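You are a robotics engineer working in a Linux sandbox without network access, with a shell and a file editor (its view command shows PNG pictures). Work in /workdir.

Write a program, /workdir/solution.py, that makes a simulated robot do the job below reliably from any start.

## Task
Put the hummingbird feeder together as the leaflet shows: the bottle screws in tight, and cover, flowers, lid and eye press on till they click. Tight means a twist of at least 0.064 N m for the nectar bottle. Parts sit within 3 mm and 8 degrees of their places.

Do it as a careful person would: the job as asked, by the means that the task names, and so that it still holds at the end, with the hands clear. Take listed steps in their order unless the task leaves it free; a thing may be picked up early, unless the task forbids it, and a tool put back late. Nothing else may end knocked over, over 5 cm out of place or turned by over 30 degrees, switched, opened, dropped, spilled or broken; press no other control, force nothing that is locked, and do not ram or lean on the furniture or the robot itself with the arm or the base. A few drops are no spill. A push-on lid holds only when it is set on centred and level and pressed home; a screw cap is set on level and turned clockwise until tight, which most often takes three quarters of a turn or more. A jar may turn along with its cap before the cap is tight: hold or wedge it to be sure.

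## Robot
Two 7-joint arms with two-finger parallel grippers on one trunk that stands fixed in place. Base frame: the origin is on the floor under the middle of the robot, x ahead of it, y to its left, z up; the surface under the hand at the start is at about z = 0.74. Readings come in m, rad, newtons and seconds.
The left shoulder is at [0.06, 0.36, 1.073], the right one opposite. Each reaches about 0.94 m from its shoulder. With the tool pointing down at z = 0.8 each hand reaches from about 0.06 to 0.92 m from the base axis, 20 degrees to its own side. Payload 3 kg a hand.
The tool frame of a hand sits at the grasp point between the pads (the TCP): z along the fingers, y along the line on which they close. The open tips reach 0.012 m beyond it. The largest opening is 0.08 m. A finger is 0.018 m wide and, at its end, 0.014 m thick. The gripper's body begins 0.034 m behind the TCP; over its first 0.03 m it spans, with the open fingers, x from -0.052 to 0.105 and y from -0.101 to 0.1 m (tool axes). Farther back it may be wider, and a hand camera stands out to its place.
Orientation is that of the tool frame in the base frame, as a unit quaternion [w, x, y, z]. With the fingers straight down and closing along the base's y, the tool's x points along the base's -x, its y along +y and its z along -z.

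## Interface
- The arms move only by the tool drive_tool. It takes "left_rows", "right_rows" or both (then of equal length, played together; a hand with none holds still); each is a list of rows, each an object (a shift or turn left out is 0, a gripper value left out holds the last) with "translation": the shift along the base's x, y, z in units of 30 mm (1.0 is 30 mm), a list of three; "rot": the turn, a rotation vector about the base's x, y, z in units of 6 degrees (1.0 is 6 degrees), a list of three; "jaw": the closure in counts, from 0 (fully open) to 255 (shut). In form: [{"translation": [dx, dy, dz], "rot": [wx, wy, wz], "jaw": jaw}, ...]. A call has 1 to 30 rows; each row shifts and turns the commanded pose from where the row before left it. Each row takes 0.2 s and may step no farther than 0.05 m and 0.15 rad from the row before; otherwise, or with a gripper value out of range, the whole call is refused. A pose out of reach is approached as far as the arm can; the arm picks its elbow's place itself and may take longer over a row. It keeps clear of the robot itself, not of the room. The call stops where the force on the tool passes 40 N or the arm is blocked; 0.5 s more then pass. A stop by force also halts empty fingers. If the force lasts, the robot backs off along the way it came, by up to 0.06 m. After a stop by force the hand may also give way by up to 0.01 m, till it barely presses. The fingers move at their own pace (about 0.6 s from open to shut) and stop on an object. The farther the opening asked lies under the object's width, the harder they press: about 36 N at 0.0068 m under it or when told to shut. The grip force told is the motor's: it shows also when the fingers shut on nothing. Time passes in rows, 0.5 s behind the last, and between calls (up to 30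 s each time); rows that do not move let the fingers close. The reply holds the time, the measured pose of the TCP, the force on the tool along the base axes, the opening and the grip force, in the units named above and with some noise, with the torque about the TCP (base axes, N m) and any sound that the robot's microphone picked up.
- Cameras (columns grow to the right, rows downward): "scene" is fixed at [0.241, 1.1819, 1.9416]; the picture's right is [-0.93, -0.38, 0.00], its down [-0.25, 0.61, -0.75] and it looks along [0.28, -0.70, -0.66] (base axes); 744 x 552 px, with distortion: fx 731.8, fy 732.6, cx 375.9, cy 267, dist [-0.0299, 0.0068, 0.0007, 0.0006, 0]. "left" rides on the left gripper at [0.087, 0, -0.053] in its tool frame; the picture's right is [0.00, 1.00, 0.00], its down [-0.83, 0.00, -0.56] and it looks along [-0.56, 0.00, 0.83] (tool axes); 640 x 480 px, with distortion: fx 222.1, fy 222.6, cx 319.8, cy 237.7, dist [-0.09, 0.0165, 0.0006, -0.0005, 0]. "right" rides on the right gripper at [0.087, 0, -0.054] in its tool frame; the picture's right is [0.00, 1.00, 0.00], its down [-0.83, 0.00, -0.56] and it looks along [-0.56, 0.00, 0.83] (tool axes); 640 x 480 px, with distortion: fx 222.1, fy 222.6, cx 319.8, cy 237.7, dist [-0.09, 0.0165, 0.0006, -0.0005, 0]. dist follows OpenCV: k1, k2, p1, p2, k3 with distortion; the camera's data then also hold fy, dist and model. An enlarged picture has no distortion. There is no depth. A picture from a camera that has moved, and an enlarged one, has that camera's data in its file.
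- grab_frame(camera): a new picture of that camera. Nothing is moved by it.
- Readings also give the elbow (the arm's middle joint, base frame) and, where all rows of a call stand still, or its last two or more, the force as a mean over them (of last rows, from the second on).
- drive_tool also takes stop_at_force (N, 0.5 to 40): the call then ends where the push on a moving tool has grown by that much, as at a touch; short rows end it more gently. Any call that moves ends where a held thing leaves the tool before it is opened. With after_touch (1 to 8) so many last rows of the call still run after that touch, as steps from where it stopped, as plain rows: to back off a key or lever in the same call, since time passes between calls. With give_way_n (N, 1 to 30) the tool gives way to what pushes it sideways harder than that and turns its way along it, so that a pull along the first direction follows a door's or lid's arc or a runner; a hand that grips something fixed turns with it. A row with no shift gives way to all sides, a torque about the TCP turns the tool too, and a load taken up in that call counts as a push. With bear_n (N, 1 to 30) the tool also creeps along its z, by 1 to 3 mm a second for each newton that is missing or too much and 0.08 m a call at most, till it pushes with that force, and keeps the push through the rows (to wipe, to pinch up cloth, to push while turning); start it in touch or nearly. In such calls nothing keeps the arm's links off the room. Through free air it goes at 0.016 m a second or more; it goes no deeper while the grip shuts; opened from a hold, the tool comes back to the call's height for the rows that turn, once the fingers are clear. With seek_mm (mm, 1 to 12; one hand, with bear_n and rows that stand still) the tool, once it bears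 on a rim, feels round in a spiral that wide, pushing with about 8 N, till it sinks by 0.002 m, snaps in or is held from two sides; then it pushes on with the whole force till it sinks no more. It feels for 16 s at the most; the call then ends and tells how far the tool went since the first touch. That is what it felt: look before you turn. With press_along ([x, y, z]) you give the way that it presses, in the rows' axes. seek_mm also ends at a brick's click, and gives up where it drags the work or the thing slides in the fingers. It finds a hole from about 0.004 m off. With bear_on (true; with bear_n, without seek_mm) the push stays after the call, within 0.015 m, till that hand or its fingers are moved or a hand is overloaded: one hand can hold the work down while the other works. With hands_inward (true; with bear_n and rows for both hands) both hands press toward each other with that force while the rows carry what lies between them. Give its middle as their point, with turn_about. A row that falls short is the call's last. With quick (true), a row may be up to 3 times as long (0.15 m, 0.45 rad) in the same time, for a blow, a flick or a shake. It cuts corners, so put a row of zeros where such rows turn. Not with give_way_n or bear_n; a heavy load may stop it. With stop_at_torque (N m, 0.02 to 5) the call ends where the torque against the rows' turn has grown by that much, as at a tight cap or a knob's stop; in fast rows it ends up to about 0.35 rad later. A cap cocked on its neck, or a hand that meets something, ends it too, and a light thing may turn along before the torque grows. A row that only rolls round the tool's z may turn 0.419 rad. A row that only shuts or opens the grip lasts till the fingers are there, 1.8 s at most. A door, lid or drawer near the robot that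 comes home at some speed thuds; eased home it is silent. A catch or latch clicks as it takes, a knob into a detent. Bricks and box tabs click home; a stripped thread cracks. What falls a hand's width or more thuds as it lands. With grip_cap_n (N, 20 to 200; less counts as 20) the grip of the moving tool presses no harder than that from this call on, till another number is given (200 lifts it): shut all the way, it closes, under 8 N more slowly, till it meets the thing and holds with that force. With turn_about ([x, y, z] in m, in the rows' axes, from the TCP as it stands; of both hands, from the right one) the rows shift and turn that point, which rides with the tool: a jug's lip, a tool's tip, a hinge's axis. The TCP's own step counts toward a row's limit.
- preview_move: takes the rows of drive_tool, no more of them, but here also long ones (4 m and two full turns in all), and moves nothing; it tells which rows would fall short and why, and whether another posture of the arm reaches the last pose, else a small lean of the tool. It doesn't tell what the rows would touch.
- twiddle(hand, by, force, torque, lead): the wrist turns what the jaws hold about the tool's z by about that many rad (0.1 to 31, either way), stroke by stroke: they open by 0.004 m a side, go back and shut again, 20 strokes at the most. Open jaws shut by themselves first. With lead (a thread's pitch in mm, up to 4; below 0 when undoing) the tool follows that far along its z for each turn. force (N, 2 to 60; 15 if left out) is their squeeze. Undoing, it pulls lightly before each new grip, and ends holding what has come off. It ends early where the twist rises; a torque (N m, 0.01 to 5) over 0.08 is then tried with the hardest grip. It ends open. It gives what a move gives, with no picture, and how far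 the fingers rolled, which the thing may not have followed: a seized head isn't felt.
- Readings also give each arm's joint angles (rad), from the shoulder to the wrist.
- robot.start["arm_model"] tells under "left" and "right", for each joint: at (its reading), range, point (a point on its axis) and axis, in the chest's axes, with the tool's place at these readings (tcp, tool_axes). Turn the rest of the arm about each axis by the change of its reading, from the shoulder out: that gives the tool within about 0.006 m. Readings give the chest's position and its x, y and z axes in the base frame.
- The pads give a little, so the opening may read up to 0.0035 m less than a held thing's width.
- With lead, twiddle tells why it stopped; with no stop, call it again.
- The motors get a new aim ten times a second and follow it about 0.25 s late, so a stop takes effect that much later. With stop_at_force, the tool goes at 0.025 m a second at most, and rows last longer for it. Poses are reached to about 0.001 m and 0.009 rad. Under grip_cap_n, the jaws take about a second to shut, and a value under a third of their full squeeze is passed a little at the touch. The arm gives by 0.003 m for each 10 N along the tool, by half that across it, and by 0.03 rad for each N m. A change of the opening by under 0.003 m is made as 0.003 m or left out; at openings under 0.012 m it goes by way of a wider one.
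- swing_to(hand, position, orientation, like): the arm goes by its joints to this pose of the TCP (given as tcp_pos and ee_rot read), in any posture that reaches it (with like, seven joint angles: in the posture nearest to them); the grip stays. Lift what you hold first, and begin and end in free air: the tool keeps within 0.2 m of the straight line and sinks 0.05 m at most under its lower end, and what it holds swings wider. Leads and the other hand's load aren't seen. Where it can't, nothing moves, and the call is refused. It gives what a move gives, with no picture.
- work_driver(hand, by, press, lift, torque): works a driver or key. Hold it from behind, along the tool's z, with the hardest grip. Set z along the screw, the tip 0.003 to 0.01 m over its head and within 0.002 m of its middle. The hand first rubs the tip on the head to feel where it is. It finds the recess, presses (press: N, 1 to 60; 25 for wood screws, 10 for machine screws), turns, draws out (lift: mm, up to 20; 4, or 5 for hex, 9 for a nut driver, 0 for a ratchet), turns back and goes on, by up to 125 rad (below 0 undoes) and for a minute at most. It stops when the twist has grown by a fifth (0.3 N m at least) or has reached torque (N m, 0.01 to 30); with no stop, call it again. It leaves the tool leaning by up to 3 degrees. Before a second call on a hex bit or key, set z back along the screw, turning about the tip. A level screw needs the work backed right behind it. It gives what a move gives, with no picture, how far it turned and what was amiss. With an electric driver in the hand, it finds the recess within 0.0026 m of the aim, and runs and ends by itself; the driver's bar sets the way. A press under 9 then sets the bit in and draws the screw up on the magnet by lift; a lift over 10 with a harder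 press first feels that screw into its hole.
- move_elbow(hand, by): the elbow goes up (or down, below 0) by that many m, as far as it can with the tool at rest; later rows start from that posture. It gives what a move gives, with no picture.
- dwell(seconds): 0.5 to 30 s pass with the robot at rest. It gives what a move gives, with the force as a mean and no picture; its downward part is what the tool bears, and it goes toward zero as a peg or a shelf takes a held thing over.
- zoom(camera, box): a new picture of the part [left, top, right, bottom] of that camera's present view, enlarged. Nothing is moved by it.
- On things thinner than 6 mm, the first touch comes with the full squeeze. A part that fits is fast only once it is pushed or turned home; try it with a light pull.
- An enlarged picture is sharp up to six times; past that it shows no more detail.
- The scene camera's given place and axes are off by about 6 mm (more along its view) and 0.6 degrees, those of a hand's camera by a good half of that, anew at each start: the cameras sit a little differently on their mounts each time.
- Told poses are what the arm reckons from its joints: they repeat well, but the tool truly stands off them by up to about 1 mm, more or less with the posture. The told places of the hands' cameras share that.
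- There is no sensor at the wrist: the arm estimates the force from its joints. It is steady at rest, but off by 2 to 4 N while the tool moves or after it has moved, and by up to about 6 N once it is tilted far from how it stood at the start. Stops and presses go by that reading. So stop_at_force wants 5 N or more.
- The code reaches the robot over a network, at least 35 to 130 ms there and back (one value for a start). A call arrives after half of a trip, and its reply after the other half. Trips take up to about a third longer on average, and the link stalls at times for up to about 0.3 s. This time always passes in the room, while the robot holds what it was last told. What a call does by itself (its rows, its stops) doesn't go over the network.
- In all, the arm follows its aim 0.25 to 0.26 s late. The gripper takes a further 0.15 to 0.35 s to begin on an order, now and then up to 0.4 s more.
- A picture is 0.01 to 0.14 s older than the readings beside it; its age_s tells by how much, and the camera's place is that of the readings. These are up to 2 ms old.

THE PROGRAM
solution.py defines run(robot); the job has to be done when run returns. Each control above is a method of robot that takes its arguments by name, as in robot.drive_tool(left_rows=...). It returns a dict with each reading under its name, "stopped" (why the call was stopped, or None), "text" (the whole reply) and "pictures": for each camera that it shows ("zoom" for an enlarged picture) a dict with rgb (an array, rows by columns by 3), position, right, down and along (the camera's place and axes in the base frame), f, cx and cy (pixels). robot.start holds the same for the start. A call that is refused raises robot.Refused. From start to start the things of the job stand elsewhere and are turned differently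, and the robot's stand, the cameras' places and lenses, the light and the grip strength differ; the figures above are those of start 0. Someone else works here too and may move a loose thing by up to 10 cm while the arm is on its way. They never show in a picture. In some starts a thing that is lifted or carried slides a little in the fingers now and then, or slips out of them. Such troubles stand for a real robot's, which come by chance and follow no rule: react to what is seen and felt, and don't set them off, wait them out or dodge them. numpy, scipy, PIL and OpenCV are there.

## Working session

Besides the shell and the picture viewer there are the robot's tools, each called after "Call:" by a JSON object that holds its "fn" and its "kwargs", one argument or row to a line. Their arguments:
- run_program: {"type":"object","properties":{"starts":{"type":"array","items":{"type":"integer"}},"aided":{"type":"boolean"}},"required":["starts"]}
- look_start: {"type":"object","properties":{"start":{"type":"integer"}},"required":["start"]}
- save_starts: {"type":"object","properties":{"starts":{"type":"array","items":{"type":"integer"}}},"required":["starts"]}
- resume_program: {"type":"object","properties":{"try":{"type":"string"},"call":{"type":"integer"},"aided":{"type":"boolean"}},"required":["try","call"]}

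Start 0 reads:
clock: 0.0
left_tcp_pos: [0.4802, 0.2018, 1.0303]
left_ee_rot: [-0.001, 0.001, 1.0, 0.0]
left_wrist_force: [0.0, 0.0, 0.0]
left_ft_torque: [0.0, 0.0, 0.0]
left_finger_gap: 0.0799
left_grip_force: 0.0
left_joint angles: [0.232, -0.246, 0.126, 2.454, 0.038, 0.934, 0.33]
left_elbow: [0.06, 0.349, 1.3991]
right_tcp_pos: [0.5873, -0.2801, 1.0596]
right_ee_rot: [0.0, 0.001, 1.0, 0.0]
right_wrist_force: [0.0, 0.0, 0.0]
right_ft_torque: [0.0, 0.0, 0.0]
right_finger_gap: 0.0799
right_grip_force: 0.1
right_joint angles: [0.087, -0.031, 0.063, 2.136, 0.003, 1.035, 0.148]
right_elbow: [0.1321, -0.349, 1.3908]
chest position: [-0.0002, 0.0, 1.073]
chest axes: [[1.0, 0.0, 0.0], [0.0, 1.0, 0.0], [0.0, 0.0, 1.0]]
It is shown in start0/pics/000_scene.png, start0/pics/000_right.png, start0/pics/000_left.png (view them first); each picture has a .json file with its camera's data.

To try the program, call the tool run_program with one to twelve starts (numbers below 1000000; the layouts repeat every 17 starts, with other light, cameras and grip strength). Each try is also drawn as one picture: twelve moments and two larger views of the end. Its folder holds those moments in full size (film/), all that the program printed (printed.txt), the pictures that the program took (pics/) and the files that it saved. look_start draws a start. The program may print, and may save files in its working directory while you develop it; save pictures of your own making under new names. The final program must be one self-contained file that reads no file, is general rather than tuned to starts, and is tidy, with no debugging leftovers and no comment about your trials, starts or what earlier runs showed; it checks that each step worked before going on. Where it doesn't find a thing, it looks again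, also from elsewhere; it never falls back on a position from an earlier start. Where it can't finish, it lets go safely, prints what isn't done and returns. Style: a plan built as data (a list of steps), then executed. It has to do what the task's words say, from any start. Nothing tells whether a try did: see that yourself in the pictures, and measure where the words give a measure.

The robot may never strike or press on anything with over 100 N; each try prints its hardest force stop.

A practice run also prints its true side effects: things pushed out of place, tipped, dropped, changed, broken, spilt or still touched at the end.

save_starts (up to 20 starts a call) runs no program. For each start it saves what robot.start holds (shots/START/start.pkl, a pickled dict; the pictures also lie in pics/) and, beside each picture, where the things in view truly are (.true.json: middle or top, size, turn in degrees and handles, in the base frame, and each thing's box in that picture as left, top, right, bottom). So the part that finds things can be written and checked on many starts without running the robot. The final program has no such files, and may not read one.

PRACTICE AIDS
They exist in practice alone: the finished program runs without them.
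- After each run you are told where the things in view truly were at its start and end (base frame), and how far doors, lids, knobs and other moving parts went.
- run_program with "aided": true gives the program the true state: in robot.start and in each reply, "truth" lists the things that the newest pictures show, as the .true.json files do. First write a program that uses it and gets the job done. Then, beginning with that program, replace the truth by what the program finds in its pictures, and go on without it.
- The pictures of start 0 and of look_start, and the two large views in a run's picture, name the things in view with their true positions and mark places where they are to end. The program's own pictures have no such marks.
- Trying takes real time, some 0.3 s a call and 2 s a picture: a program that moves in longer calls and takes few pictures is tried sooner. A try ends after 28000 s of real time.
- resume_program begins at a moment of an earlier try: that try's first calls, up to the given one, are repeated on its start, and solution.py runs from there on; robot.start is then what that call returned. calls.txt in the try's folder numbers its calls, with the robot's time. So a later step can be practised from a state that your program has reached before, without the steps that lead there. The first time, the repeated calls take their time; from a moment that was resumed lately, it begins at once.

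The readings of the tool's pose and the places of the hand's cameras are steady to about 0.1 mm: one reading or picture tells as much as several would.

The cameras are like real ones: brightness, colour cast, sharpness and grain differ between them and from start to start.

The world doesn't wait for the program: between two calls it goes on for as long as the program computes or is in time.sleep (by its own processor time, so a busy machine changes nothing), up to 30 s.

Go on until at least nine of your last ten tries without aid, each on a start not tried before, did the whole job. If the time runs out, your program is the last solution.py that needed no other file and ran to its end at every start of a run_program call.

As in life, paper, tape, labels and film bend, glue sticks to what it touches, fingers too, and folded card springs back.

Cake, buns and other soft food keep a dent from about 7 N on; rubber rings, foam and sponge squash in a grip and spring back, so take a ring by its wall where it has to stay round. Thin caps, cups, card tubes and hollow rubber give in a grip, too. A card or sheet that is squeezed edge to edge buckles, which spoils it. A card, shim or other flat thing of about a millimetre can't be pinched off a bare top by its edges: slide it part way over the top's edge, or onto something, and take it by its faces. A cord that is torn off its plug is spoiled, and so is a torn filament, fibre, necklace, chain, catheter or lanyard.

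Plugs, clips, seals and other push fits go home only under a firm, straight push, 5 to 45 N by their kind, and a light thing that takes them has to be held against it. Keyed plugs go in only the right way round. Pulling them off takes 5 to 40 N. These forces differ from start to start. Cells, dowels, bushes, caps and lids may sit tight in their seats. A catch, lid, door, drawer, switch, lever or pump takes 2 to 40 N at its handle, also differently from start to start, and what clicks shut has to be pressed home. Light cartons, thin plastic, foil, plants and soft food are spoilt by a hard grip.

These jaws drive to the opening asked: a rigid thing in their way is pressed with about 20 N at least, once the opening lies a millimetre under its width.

```bash
cd /workdir; ls -laR . | head -50; cat start0/pics/*.json
```

```text
.:
total 16
drwxr-xr-x  4 agent agent 4096 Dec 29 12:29 .
drwxr-xr-x 22 root  root  4096 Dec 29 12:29 ..
drwxr-xr-x  2 agent agent 4096 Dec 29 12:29 pics
drwxr-xr-x  3 agent agent 4096 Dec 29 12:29 start0

./pics:
total 8
drwxr-xr-x 2 agent agent 4096 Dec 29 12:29 .
drwxr-xr-x 4 agent agent 4096 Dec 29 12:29 ..

./start0:
total 12
drwxr-xr-x 3 agent agent 4096 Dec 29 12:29 .
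drwxr-xr-x 4 agent agent 4096 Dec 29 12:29 ..
drwxr-xr-x 2 agent agent 4096 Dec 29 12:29 pics

./start0/pics:
total 1372
drwxr-xr-x 2 agent agent   4096 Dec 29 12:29 .
drwxr-xr-x 3 agent agent   4096 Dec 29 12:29 ..
-rw-r--r-- 1 agent agent    274 Jan  1  1970 000_left.json
-rw-r--r-- 1 agent agent 365324 Jan  1  1970 000_left.png
-rw-r--r-- 1 agent agent    274 Jan  1  1970 000_right.json
-rw-r--r-- 1 agent agent 373165 Jan  1  1970 000_right.png
-rw-r--r-- 1 agent agent    276 Jan  1  1970 000_scene.json
-rw-r--r-- 1 agent agent 637116 Jan  1  1970 000_scene.png
{"position": [0.3935, 0.2026, 1.0838], "right": [0.0006, 1.0, -0.0006], "down": [0.8276, -0.0001, 0.5613], "along": [0.5613, -0.0009, -0.8276], "f": 222.1, "cx": 319.8, "cy": 237.7, "fy": 222.6, "dist": [-0.09, 0.0165, 0.0006, -0.0005, 0], "model": "radial", "age_s": 0.116}{"position": [0.5005, -0.2801, 1.1139], "right": [0.0009, 1.0, 0.0005], "down": [0.8265, -0.0011, 0.5629], "along": [0.5629, -0.0001, -0.8265], "f": 222.1, "cx": 319.8, "cy": 237.7, "fy": 222.6, "dist": [-0.09, 0.0165, 0.0006, -0.0005, 0], "model": "radial", "age_s": 0.109}{"position": [0.241, 1.1819, 1.9416], "right": [-0.9258, -0.3781, 0.0], "down": [-0.2495, 0.6109, -0.7514], "along": [0.2841, -0.6956, -0.6599], "f": 731.8, "cx": 375.9, "cy": 267.0, "fy": 732.6, "dist": [-0.0299, 0.0068, 0.0007, 0.0006, 0], "model": "radial", "age_s": 0.122}
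```

View /workdir/start0/pics/000_scene.png

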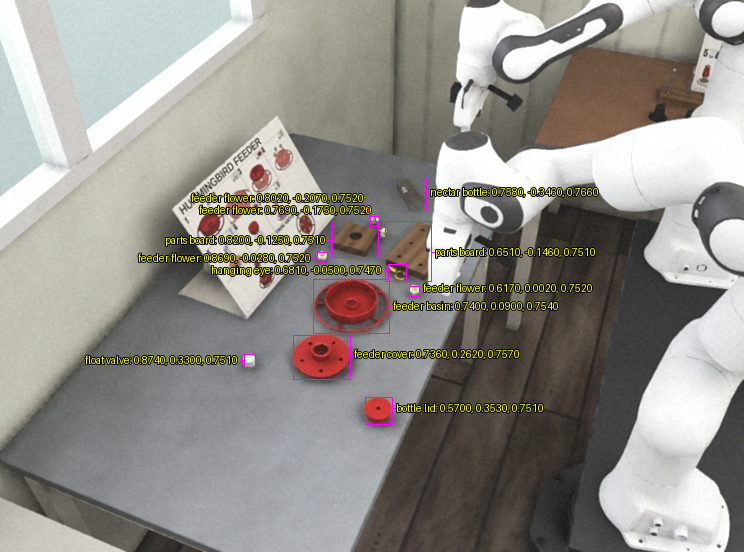

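View /workdir/start0/pics/000_left.png

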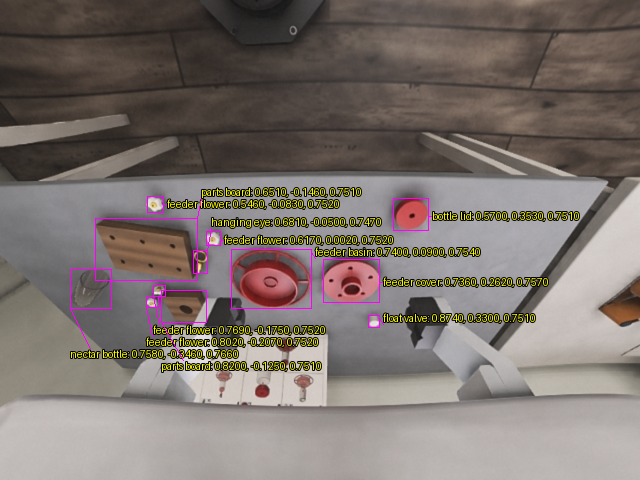

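View /workdir/start0/pics/000_right.png

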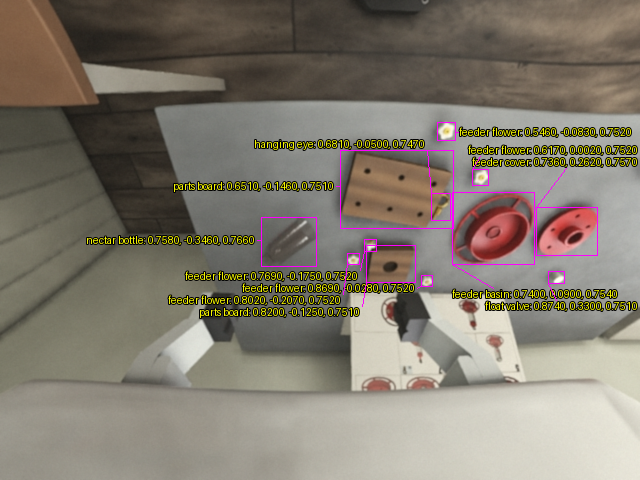

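Call:
{"fn": "save_starts", "kwargs": {
  "starts": [0,1,2,3,4,5,6,7,8,9,10,11,12,13,14,15,16]
}}

```text
shots/0: start.pkl, pics/000_scene.true.json, pics/000_right.true.json, pics/000_left.true.json
shots/1: start.pkl, pics/000_scene.true.json, pics/000_right.true.json, pics/000_left.true.json
shots/2: start.pkl, pics/000_scene.true.json, pics/000_right.true.json, pics/000_left.true.json
shots/3: start.pkl, pics/000_scene.true.json, pics/000_right.true.json, pics/000_left.true.json
shots/4: start.pkl, pics/000_scene.true.json, pics/000_right.true.json, pics/000_left.true.json
shots/5: start.pkl, pics/000_scene.true.json, pics/000_right.true.json, pics/000_left.true.json
shots/6: start.pkl, pics/000_scene.true.json, pics/000_right.true.json, pics/000_left.true.json
shots/7: start.pkl, pics/000_scene.true.json, pics/000_right.true.json, pics/000_left.true.json
shots/8: start.pkl, pics/000_scene.true.json, pics/000_right.true.json, pics/000_left.true.json
shots/9: start.pkl, pics/000_scene.true.json, pics/000_right.true.json, pics/000_left.true.json
shots/10: start.pkl, pics/000_scene.true.json, pics/000_right.true.json, pics/000_left.true.json
shots/11: start.pkl, pics/000_scene.true.json, pics/000_right.true.json, pics/000_left.true.json
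shots/12: start.pkl, pics/000_scene.true.json, pics/000_right.true.json, pics/000_left.true.json
shots/13: start.pkl, pics/000_scene.true.json, pics/000_right.true.json, pics/000_left.true.json
shots/14: start.pkl, pics/000_scene.true.json, pics/000_right.true.json, pics/000_left.true.json
shots/15: start.pkl, pics/000_scene.true.json, pics/000_right.true.json, pics/000_left.true.json
shots/16: start.pkl, pics/000_scene.true.json, pics/000_right.true.json, pics/000_left.true.json
```

```bash
cd /workdir; nproc; free -g; python3 -c "
import numpy, scipy, cv2, PIL, sys; print(sys.version, numpy.__version__, scipy.__version__, cv2.__version__, PIL.__version__)"; pip list 2>/dev/null | head -80
```

```text
2
               total        used        free      shared  buff/cache   available
Mem:               3           0           3           0           0           3
Swap:              0           0           0
3.13.15 (main, Aug  5 2026, 12:25:43) [GCC 15.3.0] 2.3.5 1.16.1 4.12.0 12.3.0
```

```bash
cd /workdir; ls shots/0 shots/0/pics; cat shots/0/pics/000_scene.true.json; python3 -c "
import pickle
d=pickle.load(open('shots/0/start.pkl','rb'))
for k,v in d.items():
    if k=='pictures':
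        for c,p in v.items(): print(c,{a:(b if a!='rgb' else b.shape) for a,b in p.items()})
    else: print(k,v)
"
```

```text
shots/0:
pics
start.pkl

shots/0/pics:
000_left.json
000_left.png
000_left.true.json
000_right.json
000_right.png
000_right.true.json
000_scene.json
000_scene.png
000_scene.true.json
{"time_s": 0.0, "things": [{"name": "feeder basin", "centre": [0.74, 0.09, 0.754], "size": [0.175, 0.175, 0.028], "yaw": -90.0, "tilt": 0, "foot_top_z": [0.74, 0.768], "box": [313, 279, 389, 333]}, {"name": "float valve", "centre": [0.874, 0.33, 0.751], "size": [0.023, 0.023, 0.023], "yaw": -119.0, "tilt": 0, "foot_top_z": [0.74, 0.763], "box": [244, 354, 255, 367]}, {"name": "feeder cover", "centre": [0.736, 0.262, 0.757], "size": [0.12, 0.12, 0.034], "yaw": -174.0, "tilt": 0, "foot_top_z": [0.74, 0.774], "box": [293, 335, 350, 379]}, {"name": "feeder flower", "centre": [0.546, -0.083, 0.752], "size": [0.024, 0.024, 0.024], "yaw": 72.0, "tilt": 0, "foot_top_z": [0.74, 0.764]}, {"name": "feeder flower", "centre": [0.769, -0.175, 0.752], "size": [0.024, 0.024, 0.024], "yaw": 87.0, "tilt": 90, "foot_top_z": [0.735, 0.768], "box": [378, 227, 387, 237]}, {"name": "feeder flower", "centre": [0.617, 0.002, 0.752], "size": [0.024, 0.024, 0.024], "yaw": 42.0, "tilt": 0, "foot_top_z": [0.74, 0.764], "box": [409, 286, 419, 296]}, {"name": "feeder flower", "centre": [0.869, -0.028, 0.752], "size": [0.024, 0.024, 0.024], "yaw": 28.0, "tilt": 0, "foot_top_z": [0.74, 0.764], "box": [317, 252, 327, 262]}, {"name": "feeder flower", "centre": [0.802, -0.207, 0.752], "size": [0.024, 0.024, 0.024], "yaw": 61.0, "tilt": 0, "foot_top_z": [0.74, 0.764], "box": [370, 216, 379, 226]}, {"name": "nectar bottle", "centre": [0.758, -0.346, 0.766], "size": [0.052, 0.052, 0.116], "yaw": -48.0,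 "tilt": 90, "foot_top_z": [0.74, 0.792], "box": [395, 177, 426, 211]}, {"name": "bottle lid", "centre": [0.57, 0.353, 0.751], "size": [0.054, 0.054, 0.023], "yaw": 38.0, "tilt": 0, "foot_top_z": [0.74, 0.763], "box": [365, 397, 392, 424]}, {"name": "hanging eye", "centre": [0.681, -0.05, 0.747], "size": [0.03, 0.015, 0.055], "yaw": -111.0, "tilt": 100, "foot_top_z": [0.734, 0.76], "box": [388, 264, 406, 281]}, {"name": "parts board", "centre": [0.651, -0.146, 0.751], "size": [0.17, 0.11, 0.022], "yaw": -100.0, "tilt": 0, "foot_top_z": [0.74, 0.762], "box": [385, 221, 431, 281]}, {"name": "parts board", "centre": [0.82, -0.125, 0.751], "size": [0.09, 0.09, 0.022], "yaw": -90.0, "tilt": 0, "foot_top_z": [0.74, 0.762], "box": [332, 221, 378, 257]}]}stopped None
text clock: 0.0
left_tcp_pos: [0.4802, 0.2018, 1.0303]
left_ee_rot: [-0.001, 0.001, 1.0, 0.0]
left_wrist_force: [0.0, 0.0, 0.0]
left_ft_torque: [0.0, 0.0, 0.0]
left_finger_gap: 0.0799
left_grip_force: 0.0
left_joint angles: [0.232, -0.246, 0.126, 2.454, 0.038, 0.934, 0.33]
left_elbow: [0.06, 0.349, 1.3991]
right_tcp_pos: [0.5873, -0.2801, 1.0596]
right_ee_rot: [0.0, 0.001, 1.0, 0.0]
right_wrist_force: [0.0, 0.0, 0.0]
right_ft_torque: [0.0, 0.0, 0.0]
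right_finger_gap: 0.0799
right_grip_force: 0.1
right_joint angles: [0.087, -0.031, 0.063, 2.136, 0.003, 1.035, 0.148]
right_elbow: [0.1321, -0.349, 1.3908]
chest position: [-0.0002, 0.0, 1.073]
chest axes: [[1.0, 0.0, 0.0], [0.0, 1.0, 0.0], [0.0, 0.0, 1.0]]
clock 0.0
left_tcp_pos [0.4802, 0.2018, 1.0303]
left_ee_rot [-0.001, 0.001, 1.0, 0.0]
left_wrist_force [0.0, 0.0, 0.0]
left_ft_torque [0.0, 0.0, 0.0]
left_finger_gap 0.0799
left_grip_force 0.0
left_joint angles [0.232, -0.246, 0.126, 2.454, 0.038, 0.934, 0.33]
left_elbow [0.06, 0.349, 1.3991]
right_tcp_pos [0.5873, -0.2801, 1.0596]
right_ee_rot [0.0, 0.001, 1.0, 0.0]
right_wrist_force [0.0, 0.0, 0.0]
right_ft_torque [0.0, 0.0, 0.0]
right_finger_gap 0.0799
right_grip_force 0.1
right_joint angles [0.087, -0.031, 0.063, 2.136, 0.003, 1.035, 0.148]
right_elbow [0.1321, -0.349, 1.3908]
chest position [-0.0002, 0.0, 1.073]
chest axes [[1.0, 0.0, 0.0], [0.0, 1.0, 0.0], [0.0, 0.0, 1.0]]
scene {'position': array([0.241 , 1.1819, 1.9416]), 'right': array([-0.9258, -0.3781,  0.    ]), 'down': array([-0.2495,  0.6109, -0.7514]), 'along': array([ 0.2841, -0.6956, -0.6599]), 'f': 731.8, 'cx': 375.9, 'cy': 267.0, 'fy': 732.6, 'dist': array([-0.0299,  0.0068,  0.0007,  0.0006,  0.    ]), 'model': 'radial', 'age_s': 0.122, 'rgb': (552, 744, 3)}
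right {'position': array([ 0.5005, -0.2801,  1.1139]), 'right': array([9.e-04, 1.e+00, 5.e-04]), 'down': array([ 0.8265, -0.0011,  0.5629]), 'along': array([ 5.629e-01, -1.000e-04, -8.265e-01]), 'f': 222.1, 'cx': 319.8, 'cy': 237.7, 'fy': 222.6, 'dist': array([-0.09  ,  0.0165,  0.0006, -0.0005,  0.    ]), 'model': 'radial', 'age_s': 0.109, 'rgb': (480, 640, 3)}
left {'position': array([0.3935, 0.2026, 1.0838]), 'right': array([ 6.e-04,  1.e+00, -6.e-04]), 'down': array([ 8.276e-01, -1.000e-04,  5.613e-01]), 'along': array([ 0.5613, -0.0009, -0.8276]), 'f': 222.1, 'cx': 319.8, 'cy': 237.7, 'fy': 222.6, 'dist': array([-0.09  ,  0.0165,  0.0006, -0.0005,  0.    ]), 'model': 'radial', 'age_s': 0.116, 'rgb': (480, 640, 3)}
arm_model {'left': {'at': [0.23195, -0.24662, 0.12514, 2.45341, 0.03805, 0.93445, 0.32969], 'range': [[-2.86234, 2.86234], [-1.72788, 1.72788], [-2.86234, 2.86234], [0.10472, 3.03687], [-2.86234, 2.86234], [-0.57596, 3.12414], [-3.64774, 2.07694]], 'point': [[0.06, 0.36, 0.0], [0.06, 0.36, 0.0], [-0.0151, 0.3777, 0.3064], [0.0598, 0.3495, 0.3264], [0.397, 0.2304, 0.1641], [0.397, 0.2304, 0.1641], [0.4802, 0.2018, 0.057]], 'axis': [[0.0, 0.0, -1.0], [0.2298, 0.9732, 0.0], [0.2376, -0.0561, -0.9697], [0.3458, 0.9378, 0.0305], [-0.7601, 0.2609, 0.5952], [0.3247, 0.9458, 0.0], [0.0011, -0.0003, 1.0]], 'slides': [False, False, False, False, False, False, False], 'tcp': [0.4801, 0.2019, -0.043], 'tool_axes': [[-1.0, 0.0009, 0.0011], [0.0009, 1.0, 0.0003], [-0.0011, 0.0003, -1.0]]}, 'right': {'at': [0.08692, -0.03054, 0.06266, 2.13611, 0.00279, 1.03533, 0.14905], 'range': [[-2.86234, 2.86234], [-1.72788, 1.72788], [-2.86234, 2.86234], [0.10472, 3.03687], [-2.86234, 2.86234], [-0.57596, 3.12414], [-3.64774, 2.07694]], 'point': [[0.06, -0.36, 0.0], [0.06, -0.36, 0.0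], [0.0504, -0.3608, 0.3159], [0.1319, -0.3485, 0.3184], [0.5002, -0.2933, 0.1937], [0.5002, -0.2933, 0.1937], [0.5873, -0.2803, 0.0867]], 'axis': [[0.0, 0.0, 1.0], [-0.0868, 0.9962, 0.0], [-0.0304, -0.0027, 0.9995], [-0.1489, 0.9888, -0.0019], [0.8509, 0.1272, -0.5096], [-0.1475, 0.9891, 0.0005], [0.0006, 0.0006, -1.0]], 'slides': [False, False, False, False, False, False, False], 'tcp': [0.5874, -0.2802, -0.0133], 'tool_axes': [[-1.0, 0.0009, -0.0006], [0.0009, 1.0, 0.0006], [0.0006, 0.0006, -1.0]]}}
```

```bash
cd /workdir; cat > tools_layout.py <<'E'
import json,pickle,glob
for s in range(17):
    d=pickle.load(open(f'shots/{s}/start.pkl','rb'))
    print('==',s,d['left_tcp_pos'],d['right_tcp_pos'],d['chest position'], d['scene']['position'] if 'scene' in d else d['pictures']['scene']['position'])
    seen={}
    for c in ('scene','left','right'):
        for t in json.load(open(f'shots/{s}/pics/000_{c}.true.json'))['things']:
            seen[(t['name'],tuple(t['centre']))]=t
    for k,t in sorted(seen.items()):
        print('  ',t['name'],t['centre'],t['size'],t['yaw'],t['tilt'],t['foot_top_z'],{a:b for a,b in t.items() if a not in('name','centre','size','yaw','tilt','foot_top_z','box')} or '')
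E
python3 tools_layout.py
```

```text
== 0 [0.4802, 0.2018, 1.0303] [0.5873, -0.2801, 1.0596] [-0.0002, 0.0, 1.073] [0.241  1.1819 1.9416]
   bottle lid [0.57, 0.353, 0.751] [0.054, 0.054, 0.023] 38.0 0 [0.74, 0.763] 
   feeder basin [0.74, 0.09, 0.754] [0.175, 0.175, 0.028] -90.0 0 [0.74, 0.768] 
   feeder cover [0.736, 0.262, 0.757] [0.12, 0.12, 0.034] -174.0 0 [0.74, 0.774] 
   feeder flower [0.546, -0.083, 0.752] [0.024, 0.024, 0.024] 72.0 0 [0.74, 0.764] 
   feeder flower [0.617, 0.002, 0.752] [0.024, 0.024, 0.024] 42.0 0 [0.74, 0.764] 
   feeder flower [0.769, -0.175, 0.752] [0.024, 0.024, 0.024] 87.0 90 [0.735, 0.768] 
   feeder flower [0.802, -0.207, 0.752] [0.024, 0.024, 0.024] 61.0 0 [0.74, 0.764] 
   feeder flower [0.869, -0.028, 0.752] [0.024, 0.024, 0.024] 28.0 0 [0.74, 0.764] 
   float valve [0.874, 0.33, 0.751] [0.023, 0.023, 0.023] -119.0 0 [0.74, 0.763] 
   hanging eye [0.681, -0.05, 0.747] [0.03, 0.015, 0.055] -111.0 100 [0.734, 0.76] 
   nectar bottle [0.758, -0.346, 0.766] [0.052, 0.052, 0.116] -48.0 90 [0.74, 0.792] 
   parts board [0.651, -0.146, 0.751] [0.17, 0.11, 0.022] -100.0 0 [0.74, 0.762] 
   parts board [0.82, -0.125, 0.751] [0.09, 0.09, 0.022] -90.0 0 [0.74, 0.762] 
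== 1 [0.6065, 0.2935, 1.0052] [0.4845, -0.2291, 1.0124] [-0.0, 0.0, 1.0729] [ 0.5278 -0.0638  1.7629]
   bottle lid [0.578, 0.093, 0.751] [0.054, 0.054, 0.023] -34.0 0 [0.74, 0.763] 
   feeder basin [0.767, -0.004, 0.754] [0.175, 0.175, 0.028] -89.0 0 [0.74, 0.768] 
   feeder cover [0.774, 0.233, 0.757] [0.12, 0.12, 0.034] -5.0 0 [0.74, 0.774] 
   feeder flower [0.555, -0.046, 0.752] [0.024, 0.024, 0.024] 129.0 0 [0.74, 0.764] 
   feeder flower [0.626, -0.432, 0.75] [0.024, 0.024, 0.024] 173.0 54 [0.731, 0.768] 
   feeder flower [0.633, -0.025, 0.752] [0.024, 0.024, 0.024] 101.0 0 [0.74, 0.764] 
   feeder flower [0.757, -0.241, 0.752] [0.024, 0.024, 0.024] -13.0 0 [0.74, 0.764] 
   feeder flower [0.828, 0.128, 0.752] [0.024, 0.024, 0.024] 137.0 0 [0.74, 0.764] 
   float valve [0.608, 0.242, 0.751] [0.023, 0.023, 0.023] -70.0 0 [0.74, 0.763] 
   hanging eye [0.859, -0.314, 0.747] [0.03, 0.015, 0.055] -70.0 100 [0.734, 0.759] 
   nectar bottle [0.855, -0.079, 0.766] [0.052, 0.052, 0.116] 100.0 90 [0.732, 0.8] 
   parts board [0.632, -0.278, 0.751] [0.17, 0.11, 0.022] -91.0 0 [0.74, 0.762] 
== 2 [0.5921, 0.2028, 1.055] [0.5794, -0.2956, 1.0152] [0.0002, -0.0, 1.0729] [0.1616 0.9074 1.5828]
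   bottle lid [0.674, 0.354, 0.751] [0.054, 0.054, 0.023] 24.0 0 [0.74, 0.763] 
   feeder basin [0.74, -0.01, 0.754] [0.175, 0.175, 0.028] -90.0 0 [0.74, 0.768] 
   feeder cover [0.83, 0.191, 0.757] [0.12, 0.12, 0.034] -83.0 0 [0.74, 0.774] 
   feeder flower [0.552, -0.259, 0.752] [0.024, 0.024, 0.024] -56.0 0 [0.74, 0.764] 
   feeder flower [0.569, -0.356, 0.752] [0.024, 0.024, 0.024] -100.0 0 [0.74, 0.764] 
   feeder flower [0.704, 0.158, 0.752] [0.024, 0.024, 0.024] 93.0 0 [0.74, 0.764] 
   feeder flower [0.898, -0.065, 0.752] [0.024, 0.024, 0.024] -48.0 0 [0.74, 0.764] 
   feeder flower [0.916, -0.207, 0.752] [0.024, 0.024, 0.024] -75.0 0 [0.74, 0.764] 
   float valve [0.618, 0.049, 0.751] [0.023, 0.023, 0.023] -102.0 0 [0.74, 0.763] 
   hanging eye [0.583, -0.019, 0.747] [0.03, 0.015, 0.055] 47.0 100 [0.734, 0.76] 
   nectar bottle [0.553, -0.164, 0.766] [0.052, 0.052, 0.116] -101.0 90 [0.74, 0.792] 
   parts board [0.67, -0.255, 0.751] [0.17, 0.11, 0.022] -90.0 0 [0.74, 0.762] 
   parts board [0.82, -0.225, 0.751] [0.09, 0.09, 0.022] -90.0 0 [0.74, 0.762] 
== 3 [0.5639, 0.1979, 1.0597] [0.6357, -0.2788, 1.0027] [-0.0001, -0.0001, 1.073] [0.5476 0.7538 1.3796]
   bottle lid [0.579, 0.106, 0.751] [0.054, 0.054, 0.023] -142.0 0 [0.74, 0.763] 
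   feeder basin [0.772, 0.007, 0.754] [0.175, 0.175, 0.028] -66.0 0 [0.74, 0.768] 
   feeder cover [0.799, 0.26, 0.757] [0.12, 0.12, 0.034] 134.0 0 [0.74, 0.774] 
   feeder flower [0.559, -0.018, 0.752] [0.024, 0.024, 0.024] 155.0 0 [0.74, 0.764] 
   feeder flower [0.56, -0.1, 0.752] [0.024, 0.024, 0.024] 129.0 0 [0.74, 0.764] 
   feeder flower [0.592, -0.3, 0.752] [0.024, 0.024, 0.024] -144.0 0 [0.74, 0.764] 
   feeder flower [0.635, -0.163, 0.752] [0.024, 0.024, 0.024] 179.0 0 [0.74, 0.764] 
   feeder flower [0.757, -0.416, 0.752] [0.024, 0.024, 0.024] 38.0 0 [0.74, 0.764] 
   float valve [0.646, 0.228, 0.751] [0.023, 0.023, 0.023] -15.0 0 [0.74, 0.763] 
   hanging eye [0.596, -0.226, 0.747] [0.03, 0.015, 0.055] 98.0 99 [0.733, 0.761] 
   nectar bottle [0.909, -0.24, 0.766] [0.052, 0.052, 0.116] 65.0 90 [0.74, 0.792] 
   parts board [0.693, -0.279, 0.751] [0.17, 0.11, 0.022] -93.0 0 [0.74, 0.762] 
   parts board [0.82, -0.225, 0.751] [0.09, 0.09, 0.022] -90.0 0 [0.74, 0.762] 
== 4 [0.572, 0.3791, 1.0606] [0.6656, -0.1704, 1.0052] [0.0001, 0.0001, 1.0731] [0.292  1.0488 1.6556]
   bottle lid [0.558, 0.285, 0.751] [0.054, 0.054, 0.023] 91.0 0 [0.74, 0.763] 
   feeder basin [0.699, 0.156, 0.754] [0.175, 0.175, 0.028] -94.0 0 [0.74, 0.768] 
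   feeder cover [0.768, 0.411, 0.757] [0.12, 0.12, 0.034] 99.0 0 [0.74, 0.774] 
   feeder flower [0.57, -0.097, 0.752] [0.024, 0.024, 0.024] 90.0 0 [0.74, 0.764] 
   feeder flower [0.584, -0.212, 0.752] [0.024, 0.024, 0.024] -128.0 0 [0.74, 0.764] 
   feeder flower [0.637, 0.025, 0.752] [0.024, 0.024, 0.024] 7.0 0 [0.74, 0.764] 
   feeder flower [0.824, 0.042, 0.752] [0.024, 0.024, 0.024] -161.0 0 [0.74, 0.764] 
   feeder flower [0.825, -0.235, 0.752] [0.024, 0.024, 0.024] -44.0 0 [0.74, 0.764] 
   float valve [0.614, 0.415, 0.751] [0.023, 0.023, 0.023] 0.0 0 [0.74, 0.763] 
   hanging eye [0.542, -0.033, 0.747] [0.03, 0.015, 0.055] 28.0 100 [0.734, 0.76] 
   nectar bottle [0.876, 0.14, 0.766] [0.052, 0.052, 0.116] 97.0 90 [0.74, 0.792] 
   parts board [0.67, -0.105, 0.751] [0.17, 0.11, 0.022] -90.0 0 [0.74, 0.762] 
   parts board [0.82, -0.075, 0.751] [0.09, 0.09, 0.022] -90.0 0 [0.74, 0.762] 
== 5 [0.4852, 0.2409, 1.0842] [0.5602, -0.1932, 1.0048] [0.0, -0.0001, 1.0728] [0.496  0.1583 1.8435]
   bottle lid [0.635, 0.375, 0.751] [0.054, 0.054, 0.023] -61.0 0 [0.74, 0.763] 
   feeder basin [0.785, 0.071, 0.754] [0.175, 0.175, 0.028] -114.0 0 [0.74, 0.768] 
   feeder cover [0.795, 0.383, 0.757] [0.12, 0.12, 0.034] 92.0 0 [0.74, 0.774] 
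   feeder flower [0.515, -0.252, 0.752] [0.024, 0.024, 0.024] -118.0 180 [0.74, 0.764] 
   feeder flower [0.554, 0.067, 0.752] [0.024, 0.024, 0.024] 32.0 0 [0.74, 0.764] 
   feeder flower [0.566, -0.003, 0.752] [0.024, 0.024, 0.024] 153.0 0 [0.74, 0.764] 
   feeder flower [0.579, 0.237, 0.752] [0.024, 0.024, 0.024] 40.0 0 [0.74, 0.764] 
   feeder flower [0.614, 0.037, 0.752] [0.024, 0.024, 0.024] 120.0 0 [0.74, 0.764] 
   float valve [0.891, 0.3, 0.751] [0.023, 0.023, 0.023] 109.0 0 [0.74, 0.763] 
   hanging eye [0.7, -0.286, 0.747] [0.03, 0.015, 0.055] -86.0 102 [0.734, 0.761] 
   nectar bottle [0.76, -0.314, 0.765] [0.052, 0.052, 0.116] -117.0 90 [0.733, 0.797] 
   parts board [0.635, -0.172, 0.751] [0.17, 0.11, 0.022] -92.0 0 [0.74, 0.762] 
   parts board [0.82, -0.125, 0.751] [0.09, 0.09, 0.022] -90.0 0 [0.74, 0.762] 
== 6 [0.4633, 0.285, 1.0296] [0.5544, -0.1396, 1.0674] [0.0, -0.0001, 1.0731] [0.6075 0.7195 1.4964]
   bottle lid [0.716, 0.359, 0.751] [0.054, 0.054, 0.023] 120.0 0 [0.74, 0.763] 
   feeder basin [0.825, 0.103, 0.754] [0.175, 0.175, 0.028] 94.0 0 [0.74, 0.768] 
   feeder cover [0.844, 0.309, 0.757] [0.12, 0.12, 0.034] -178.0 0 [0.74, 0.774] 
   feeder flower [0.578, -0.13, 0.752] [0.024, 0.024, 0.024] 106.0 0 [0.74, 0.764] 
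   feeder flower [0.591, 0.098, 0.752] [0.024, 0.024, 0.024] 170.0 0 [0.74, 0.764] 
   feeder flower [0.631, 0.035, 0.752] [0.024, 0.024, 0.024] -147.0 0 [0.74, 0.764] 
   feeder flower [0.646, -0.291, 0.752] [0.024, 0.024, 0.024] -21.0 0 [0.74, 0.764] 
   feeder flower [0.68, -0.005, 0.752] [0.024, 0.024, 0.024] -5.0 0 [0.74, 0.764] 
   float valve [0.549, 0.096, 0.751] [0.023, 0.023, 0.023] -175.0 0 [0.74, 0.763] 
   hanging eye [0.6, -0.025, 0.747] [0.03, 0.015, 0.055] 131.0 100 [0.735, 0.759] 
   nectar bottle [0.817, -0.27, 0.766] [0.052, 0.052, 0.116] -5.0 90 [0.74, 0.792] 
   parts board [0.67, -0.155, 0.751] [0.17, 0.11, 0.022] -90.0 0 [0.74, 0.762] 
   parts board [0.82, -0.125, 0.751] [0.09, 0.09, 0.022] -90.0 0 [0.74, 0.762] 
== 7 [0.5624, 0.4087, 1.0655] [0.5037, -0.1387, 1.0373] [0.0001, -0.0001, 1.0729] [0.0519 0.6212 1.4057]
   bottle lid [0.593, 0.479, 0.751] [0.054, 0.054, 0.023] -23.0 0 [0.74, 0.763] 
   feeder basin [0.728, 0.246, 0.754] [0.175, 0.175, 0.028] -2.0 0 [0.74, 0.768] 
   feeder cover [0.784, 0.429, 0.757] [0.12, 0.12, 0.034] 17.0 0 [0.74, 0.774] 
   feeder flower [0.562, 0.032, 0.752] [0.024, 0.024, 0.024] -52.0 0 [0.74, 0.764] 
   feeder flower [0.579, -0.141, 0.752] [0.024, 0.024, 0.024] 21.0 0 [0.74, 0.764] 
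   feeder flower [0.586, 0.141, 0.752] [0.024, 0.024, 0.024] 122.0 0 [0.74, 0.764] 
   feeder flower [0.657, -0.219, 0.75] [0.024, 0.024, 0.024] 70.0 54 [0.731, 0.768] 
   feeder flower [0.744, -0.047, 0.752] [0.024, 0.024, 0.024] -149.0 0 [0.74, 0.764] 
   float valve [0.636, 0.103, 0.751] [0.023, 0.023, 0.023] 18.0 0 [0.74, 0.763] 
   hanging eye [0.83, 0.067, 0.747] [0.03, 0.015, 0.055] 109.0 100 [0.734, 0.76] 
   nectar bottle [0.802, -0.105, 0.766] [0.052, 0.052, 0.116] 0.0 90 [0.74, 0.792] 
   parts board [0.67, -0.055, 0.751] [0.17, 0.11, 0.022] -90.0 0 [0.74, 0.762] 
   parts board [0.82, -0.025, 0.751] [0.09, 0.09, 0.022] -90.0 0 [0.74, 0.762] 
== 8 [0.4921, 0.1704, 1.0344] [0.5558, -0.2817, 1.0712] [-0.0, -0.0002, 1.0729] [0.5829 0.4484 1.6763]
   bottle lid [0.627, 0.196, 0.751] [0.054, 0.054, 0.023] -100.0 0 [0.74, 0.763] 
   feeder basin [0.818, -0.004, 0.754] [0.175, 0.175, 0.028] -145.0 0 [0.74, 0.768] 
   feeder cover [0.827, 0.22, 0.757] [0.12, 0.12, 0.034] -168.0 0 [0.74, 0.774] 
   feeder flower [0.562, -0.275, 0.752] [0.024, 0.024, 0.024] -64.0 0 [0.74, 0.764] 
   feeder flower [0.671, -0.433, 0.752] [0.024, 0.024, 0.024] 105.0 0 [0.74, 0.764] 
   feeder flower [0.771, -0.287, 0.752] [0.024, 0.024, 0.024] -173.0 180 [0.74, 0.764] 
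   feeder flower [0.786, -0.37, 0.752] [0.024, 0.024, 0.024] 168.0 0 [0.74, 0.764] 
   feeder flower [0.795, -0.439, 0.752] [0.024, 0.024, 0.024] 24.0 0 [0.74, 0.764] 
   float valve [0.584, -0.015, 0.751] [0.023, 0.023, 0.023] -136.0 0 [0.74, 0.763] 
   hanging eye [0.812, -0.316, 0.747] [0.03, 0.015, 0.055] 81.0 100 [0.734, 0.76] 
   nectar bottle [0.533, -0.116, 0.766] [0.052, 0.052, 0.116] -103.0 90 [0.74, 0.792] 
   parts board [0.685, -0.236, 0.751] [0.17, 0.11, 0.022] -97.0 0 [0.74, 0.762] 
   parts board [0.82, -0.225, 0.751] [0.09, 0.09, 0.022] -90.0 0 [0.74, 0.762] 
== 9 [0.5954, 0.3525, 1.0263] [0.5558, -0.2426, 1.0699] [-0.0, -0.0, 1.0728] [0.3727 0.7635 1.3956]
   bottle lid [0.666, 0.296, 0.751] [0.054, 0.054, 0.023] -96.0 0 [0.74, 0.763] 
   feeder basin [0.833, 0.069, 0.754] [0.175, 0.175, 0.028] 163.0 0 [0.74, 0.768] 
   feeder cover [0.846, 0.3, 0.757] [0.12, 0.12, 0.034] 144.0 0 [0.74, 0.774] 
   feeder flower [0.553, -0.103, 0.752] [0.024, 0.024, 0.024] -27.0 0 [0.74, 0.764] 
   feeder flower [0.569, 0.116, 0.752] [0.024, 0.024, 0.024] 148.0 0 [0.74, 0.764] 
   feeder flower [0.638, 0.229, 0.752] [0.024, 0.024, 0.024] -114.0 0 [0.74, 0.764] 
   feeder flower [0.652, 0.115, 0.752] [0.024, 0.024, 0.024] -106.0 0 [0.74, 0.764] 
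   feeder flower [0.755, -0.254, 0.752] [0.024, 0.024, 0.024] 44.0 0 [0.74, 0.764] 
   float valve [0.667, 0.04, 0.751] [0.023, 0.023, 0.023] 99.0 0 [0.74, 0.763] 
   hanging eye [0.572, -0.231, 0.747] [0.03, 0.015, 0.055] 42.0 100 [0.735, 0.759] 
   nectar bottle [0.563, -0.003, 0.766] [0.052, 0.052, 0.116] 12.0 90 [0.74, 0.792] 
   parts board [0.67, -0.155, 0.751] [0.17, 0.11, 0.022] -90.0 0 [0.74, 0.762] 
   parts board [0.82, -0.125, 0.751] [0.09, 0.09, 0.022] -90.0 0 [0.74, 0.762] 
== 10 [0.4857, 0.1719, 1.0437] [0.6031, -0.2611, 1.0198] [-0.0002, -0.0, 1.0728] [0.4914 0.5981 1.5871]
   bottle lid [0.562, -0.044, 0.751] [0.054, 0.054, 0.023] -120.0 0 [0.74, 0.763] 
   feeder basin [0.74, 0.058, 0.754] [0.175, 0.175, 0.028] -116.0 0 [0.74, 0.768] 
   feeder cover [0.796, 0.295, 0.757] [0.12, 0.12, 0.034] 72.0 0 [0.74, 0.774] 
   feeder flower [0.55, -0.331, 0.752] [0.024, 0.024, 0.024] 13.0 0 [0.74, 0.764] 
   feeder flower [0.563, -0.219, 0.752] [0.024, 0.024, 0.024] 167.0 0 [0.74, 0.764] 
   feeder flower [0.565, 0.1, 0.752] [0.024, 0.024, 0.024] 112.0 0 [0.74, 0.764] 
   feeder flower [0.608, -0.405, 0.752] [0.024, 0.024, 0.024] 175.0 0 [0.74, 0.764] 
   feeder flower [0.73, -0.376, 0.752] [0.024, 0.024, 0.024] -101.0 0 [0.74, 0.764] 
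   float valve [0.618, 0.228, 0.751] [0.023, 0.023, 0.023] -26.0 0 [0.74, 0.763] 
   hanging eye [0.609, -0.137, 0.747] [0.03, 0.015, 0.055] -8.0 100 [0.734, 0.76] 
   nectar bottle [0.84, -0.324, 0.766] [0.052, 0.052, 0.116] -149.0 90 [0.74, 0.792] 
   parts board [0.67, -0.24, 0.751] [0.17, 0.11, 0.022] -95.0 0 [0.74, 0.762] 
   parts board [0.82, -0.225, 0.751] [0.09, 0.09, 0.022] -90.0 0 [0.74, 0.762] 
== 11 [0.6177, 0.1839, 0.9906] [0.5625, -0.3028, 0.9834] [0.0001, -0.0001, 1.0728] [ 0.527  -0.2555  1.7778]
   bottle lid [0.586, 0.198, 0.751] [0.054, 0.054, 0.023] -125.0 0 [0.74, 0.763] 
   feeder basin [0.772, 0.008, 0.754] [0.175, 0.175, 0.028] 24.0 0 [0.74, 0.768] 
   feeder cover [0.79, 0.222, 0.757] [0.12, 0.12, 0.034] 13.0 0 [0.74, 0.774] 
   feeder flower [0.55, -0.246, 0.752] [0.024, 0.024, 0.024] 153.0 0 [0.74, 0.764] 
   feeder flower [0.571, 0.047, 0.752] [0.024, 0.024, 0.024] -51.0 0 [0.74, 0.764] 
   feeder flower [0.669, -0.422, 0.752] [0.024, 0.024, 0.024] 52.0 0 [0.74, 0.764] 
   feeder flower [0.762, -0.282, 0.752] [0.024, 0.024, 0.024] -152.0 180 [0.74, 0.764] 
   feeder flower [0.877, -0.331, 0.752] [0.024, 0.024, 0.024] -94.0 0 [0.74, 0.764] 
   float valve [0.575, -0.156, 0.751] [0.023, 0.023, 0.023] 57.0 0 [0.74, 0.763] 
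   hanging eye [0.812, -0.362, 0.747] [0.03, 0.015, 0.055] 106.0 100 [0.734, 0.76] 
   nectar bottle [0.911, -0.215, 0.766] [0.052, 0.052, 0.116] -96.0 90 [0.74, 0.792] 
   parts board [0.677, -0.244, 0.751] [0.17, 0.11, 0.022] -101.0 0 [0.74, 0.762] 
   parts board [0.82, -0.225, 0.751] [0.09, 0.09, 0.022] -90.0 0 [0.74, 0.762] 
== 12 [0.4634, 0.2992, 0.999] [0.5186, -0.1982, 1.0521] [0.0001, -0.0001, 1.0731] [0.4043 0.6455 1.5359]
   bottle lid [0.692, 0.449, 0.751] [0.054, 0.054, 0.023] -73.0 0 [0.74, 0.763] 
   feeder basin [0.838, 0.201, 0.754] [0.175, 0.175, 0.028] 58.0 0 [0.74, 0.768] 
   feeder cover [0.632, 0.239, 0.757] [0.12, 0.12, 0.034] 173.0 0 [0.74, 0.774] 
   feeder flower [0.605, -0.041, 0.752] [0.024, 0.024, 0.024] 27.0 0 [0.74, 0.764] 
   feeder flower [0.614, 0.046, 0.752] [0.024, 0.024, 0.024] -163.0 0 [0.74, 0.764] 
   feeder flower [0.651, -0.18, 0.752] [0.024, 0.024, 0.024] 146.0 0 [0.74, 0.764] 
   feeder flower [0.685, 0.096, 0.752] [0.024, 0.024, 0.024] -146.0 0 [0.74, 0.764] 
   feeder flower [0.714, -0.194, 0.752] [0.024, 0.024, 0.024] -167.0 180 [0.74, 0.764] 
   float valve [0.828, 0.405, 0.751] [0.023, 0.023, 0.023] 21.0 0 [0.74, 0.763] 
   hanging eye [0.802, 0.057, 0.747] [0.03, 0.015, 0.055] -163.0 100 [0.734, 0.76] 
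   nectar bottle [0.908, -0.184, 0.766] [0.052, 0.052, 0.116] -13.0 90 [0.74, 0.792] 
   parts board [0.72, -0.055, 0.751] [0.17, 0.11, 0.022] -90.0 0 [0.74, 0.762] 
== 13 [0.5111, 0.3269, 1.0371] [0.5191, -0.1258, 1.0035] [-0.0, -0.0, 1.073] [0.4666 0.8777 1.3324]
   bottle lid [0.739, 0.486, 0.751] [0.054, 0.054, 0.023] 88.0 0 [0.74, 0.763] 
   feeder basin [0.738, 0.154, 0.754] [0.175, 0.175, 0.028] -92.0 0 [0.74, 0.768] 
   feeder cover [0.72, 0.339, 0.757] [0.12, 0.12, 0.034] -172.0 0 [0.74, 0.774] 
   feeder flower [0.568, -0.024, 0.752] [0.024, 0.024, 0.024] -145.0 0 [0.74, 0.764] 
   feeder flower [0.58, 0.095, 0.752] [0.024, 0.024, 0.024] 117.0 0 [0.74, 0.764] 
   feeder flower [0.625, 0.028, 0.752] [0.024, 0.024, 0.024] 2.0 0 [0.74, 0.764] 
   feeder flower [0.774, 0.02, 0.752] [0.024, 0.024, 0.024] -27.0 0 [0.74, 0.764] 
   feeder flower [0.821, -0.168, 0.752] [0.024, 0.024, 0.024] -165.0 0 [0.74, 0.764] 
   float valve [0.599, 0.175, 0.751] [0.023, 0.023, 0.023] 174.0 0 [0.74, 0.763] 
   hanging eye [0.724, 0.012, 0.747] [0.03, 0.015, 0.055] -57.0 100 [0.734, 0.76] 
   nectar bottle [0.885, 0.103, 0.766] [0.052, 0.052, 0.116] -105.0 90 [0.74, 0.792] 
   parts board [0.67, -0.105, 0.751] [0.17, 0.11, 0.022] -90.0 0 [0.74, 0.762] 
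   parts board [0.82, -0.075, 0.751] [0.09, 0.09, 0.022] -90.0 0 [0.74, 0.762] 
== 14 [0.5688, 0.1365, 1.0] [0.5488, -0.2712, 1.0136] [0.0001, 0.0002, 1.0729] [0.4283 0.3263 2.128 ]
   bottle lid [0.653, 0.288, 0.751] [0.054, 0.054, 0.023] 57.0 0 [0.74, 0.763] 
   feeder basin [0.687, -0.024, 0.754] [0.175, 0.175, 0.028] 8.0 0 [0.74, 0.768] 
   feeder cover [0.788, 0.311, 0.757] [0.12, 0.12, 0.034] 114.0 0 [0.74, 0.774] 
   feeder flower [0.55, -0.128, 0.752] [0.024, 0.024, 0.024] -119.0 0 [0.74, 0.764] 
   feeder flower [0.565, -0.408, 0.752] [0.024, 0.024, 0.024] -100.0 0 [0.74, 0.764] 
   feeder flower [0.587, -0.205, 0.752] [0.024, 0.024, 0.024] 32.0 0 [0.74, 0.764] 
   feeder flower [0.593, 0.112, 0.752] [0.024, 0.024, 0.024] -8.0 0 [0.74, 0.764] 
   feeder flower [0.707, -0.393, 0.752] [0.024, 0.024, 0.024] 14.0 0 [0.74, 0.764] 
   float valve [0.771, 0.19, 0.751] [0.023, 0.023, 0.023] 117.0 0 [0.74, 0.763] 
   hanging eye [0.773, -0.35, 0.747] [0.03, 0.015, 0.055] 150.0 100 [0.735, 0.759] 
   nectar bottle [0.86, -0.034, 0.766] [0.052, 0.052, 0.116] -1.0 90 [0.74, 0.792] 
   parts board [0.67, -0.255, 0.751] [0.17, 0.11, 0.022] -90.0 0 [0.74, 0.762] 
   parts board [0.82, -0.225, 0.751] [0.09, 0.09, 0.022] -90.0 0 [0.74, 0.762] 
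== 15 [0.5628, 0.2374, 1.0343] [0.5204, -0.2745, 0.9783] [-0.0, -0.0001, 1.073] [0.6181 0.8096 1.4094]
   bottle lid [0.826, 0.13, 0.751] [0.054, 0.054, 0.023] -39.0 0 [0.74, 0.763] 
   feeder basin [0.634, 0.12, 0.754] [0.175, 0.175, 0.028] 178.0 0 [0.74, 0.768] 
   feeder cover [0.766, 0.294, 0.757] [0.12, 0.12, 0.034] 88.0 0 [0.74, 0.774] 
   feeder flower [0.562, -0.176, 0.752] [0.024, 0.024, 0.024] 152.0 0 [0.74, 0.764] 
   feeder flower [0.576, -0.271, 0.752] [0.024, 0.024, 0.024] 172.0 0 [0.74, 0.764] 
   feeder flower [0.611, -0.029, 0.752] [0.024, 0.024, 0.024] 47.0 0 [0.74, 0.764] 
   feeder flower [0.689, -0.281, 0.752] [0.024, 0.024, 0.024] -99.0 0 [0.74, 0.764] 
   feeder flower [0.856, 0.049, 0.752] [0.024, 0.024, 0.024] -164.0 0 [0.74, 0.764] 
   float valve [0.677, 0.405, 0.751] [0.023, 0.023, 0.023] 37.0 0 [0.74, 0.763] 
   hanging eye [0.733, -0.034, 0.747] [0.03, 0.015, 0.055] -144.0 100 [0.735, 0.759] 
   nectar bottle [0.825, -0.257, 0.766] [0.052, 0.052, 0.116] -18.0 90 [0.74, 0.792] 
   parts board [0.67, -0.155, 0.751] [0.17, 0.11, 0.022] -90.0 0 [0.74, 0.762] 
   parts board [0.82, -0.125, 0.751] [0.09, 0.09, 0.022] -90.0 0 [0.74, 0.762] 
== 16 [0.4633, 0.2298, 1.0021] [0.5138, -0.1843, 1.0433] [0.0002, 0.0001, 1.0731] [0.5608 0.7309 1.5181]
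   bottle lid [0.643, 0.316, 0.751] [0.054, 0.054, 0.023] 63.0 0 [0.74, 0.763] 
   feeder basin [0.666, 0.067, 0.754] [0.175, 0.175, 0.028] -4.0 0 [0.74, 0.768] 
   feeder cover [0.781, 0.273, 0.757] [0.12, 0.12, 0.034] 122.0 0 [0.74, 0.774] 
   feeder flower [0.546, -0.182, 0.75] [0.024, 0.024, 0.024] -40.0 54 [0.729, 0.77] 
   feeder flower [0.555, -0.123, 0.752] [0.024, 0.024, 0.024] -82.0 0 [0.74, 0.764] 
   feeder flower [0.567, -0.059, 0.752] [0.024, 0.024, 0.024] -36.0 0 [0.74, 0.764] 
   feeder flower [0.741, -0.285, 0.752] [0.024, 0.024, 0.024] 170.0 0 [0.74, 0.764] 
   feeder flower [0.745, -0.158, 0.752] [0.024, 0.024, 0.024] -168.0 0 [0.74, 0.764] 
   float valve [0.834, -0.001, 0.751] [0.023, 0.023, 0.023] 158.0 0 [0.74, 0.763] 
   hanging eye [0.8, -0.209, 0.747] [0.03, 0.015, 0.055] 96.0 100 [0.734, 0.76] 
   nectar bottle [0.841, 0.085, 0.766] [0.052, 0.052, 0.116] 160.0 90 [0.74, 0.792] 
   parts board [0.67, -0.155, 0.751] [0.17, 0.11, 0.022] -90.0 0 [0.74, 0.762] 
   parts board [0.82, -0.125, 0.751] [0.09, 0.09, 0.022] -90.0 0 [0.74, 0.762] 
```

```bash
cd /workdir; python3 -c "
from PIL import Image
ims=[Image.open(f'shots/{s}/pics/000_scene.png') for s in range(17)]
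print([i.size for i in ims])
for k,grp in enumerate([range(0,6),range(6,12),range(12,17)]):
    M=Image.new('RGB',(744*3,552*2))
    for j,s in enumerate(grp): M.paste(ims[s],(744*(j%3),552*(j//3)))
    M.save(f'/tmp/m{k}.png')
"
```

```text
[(744, 552), (744, 552), (744, 552), (744, 552), (744, 552), (744, 552), (744, 552), (744, 552), (744, 552), (744, 552), (744, 552), (744, 552), (744, 552), (744, 552), (744, 552), (744, 552), (744, 552)]
```

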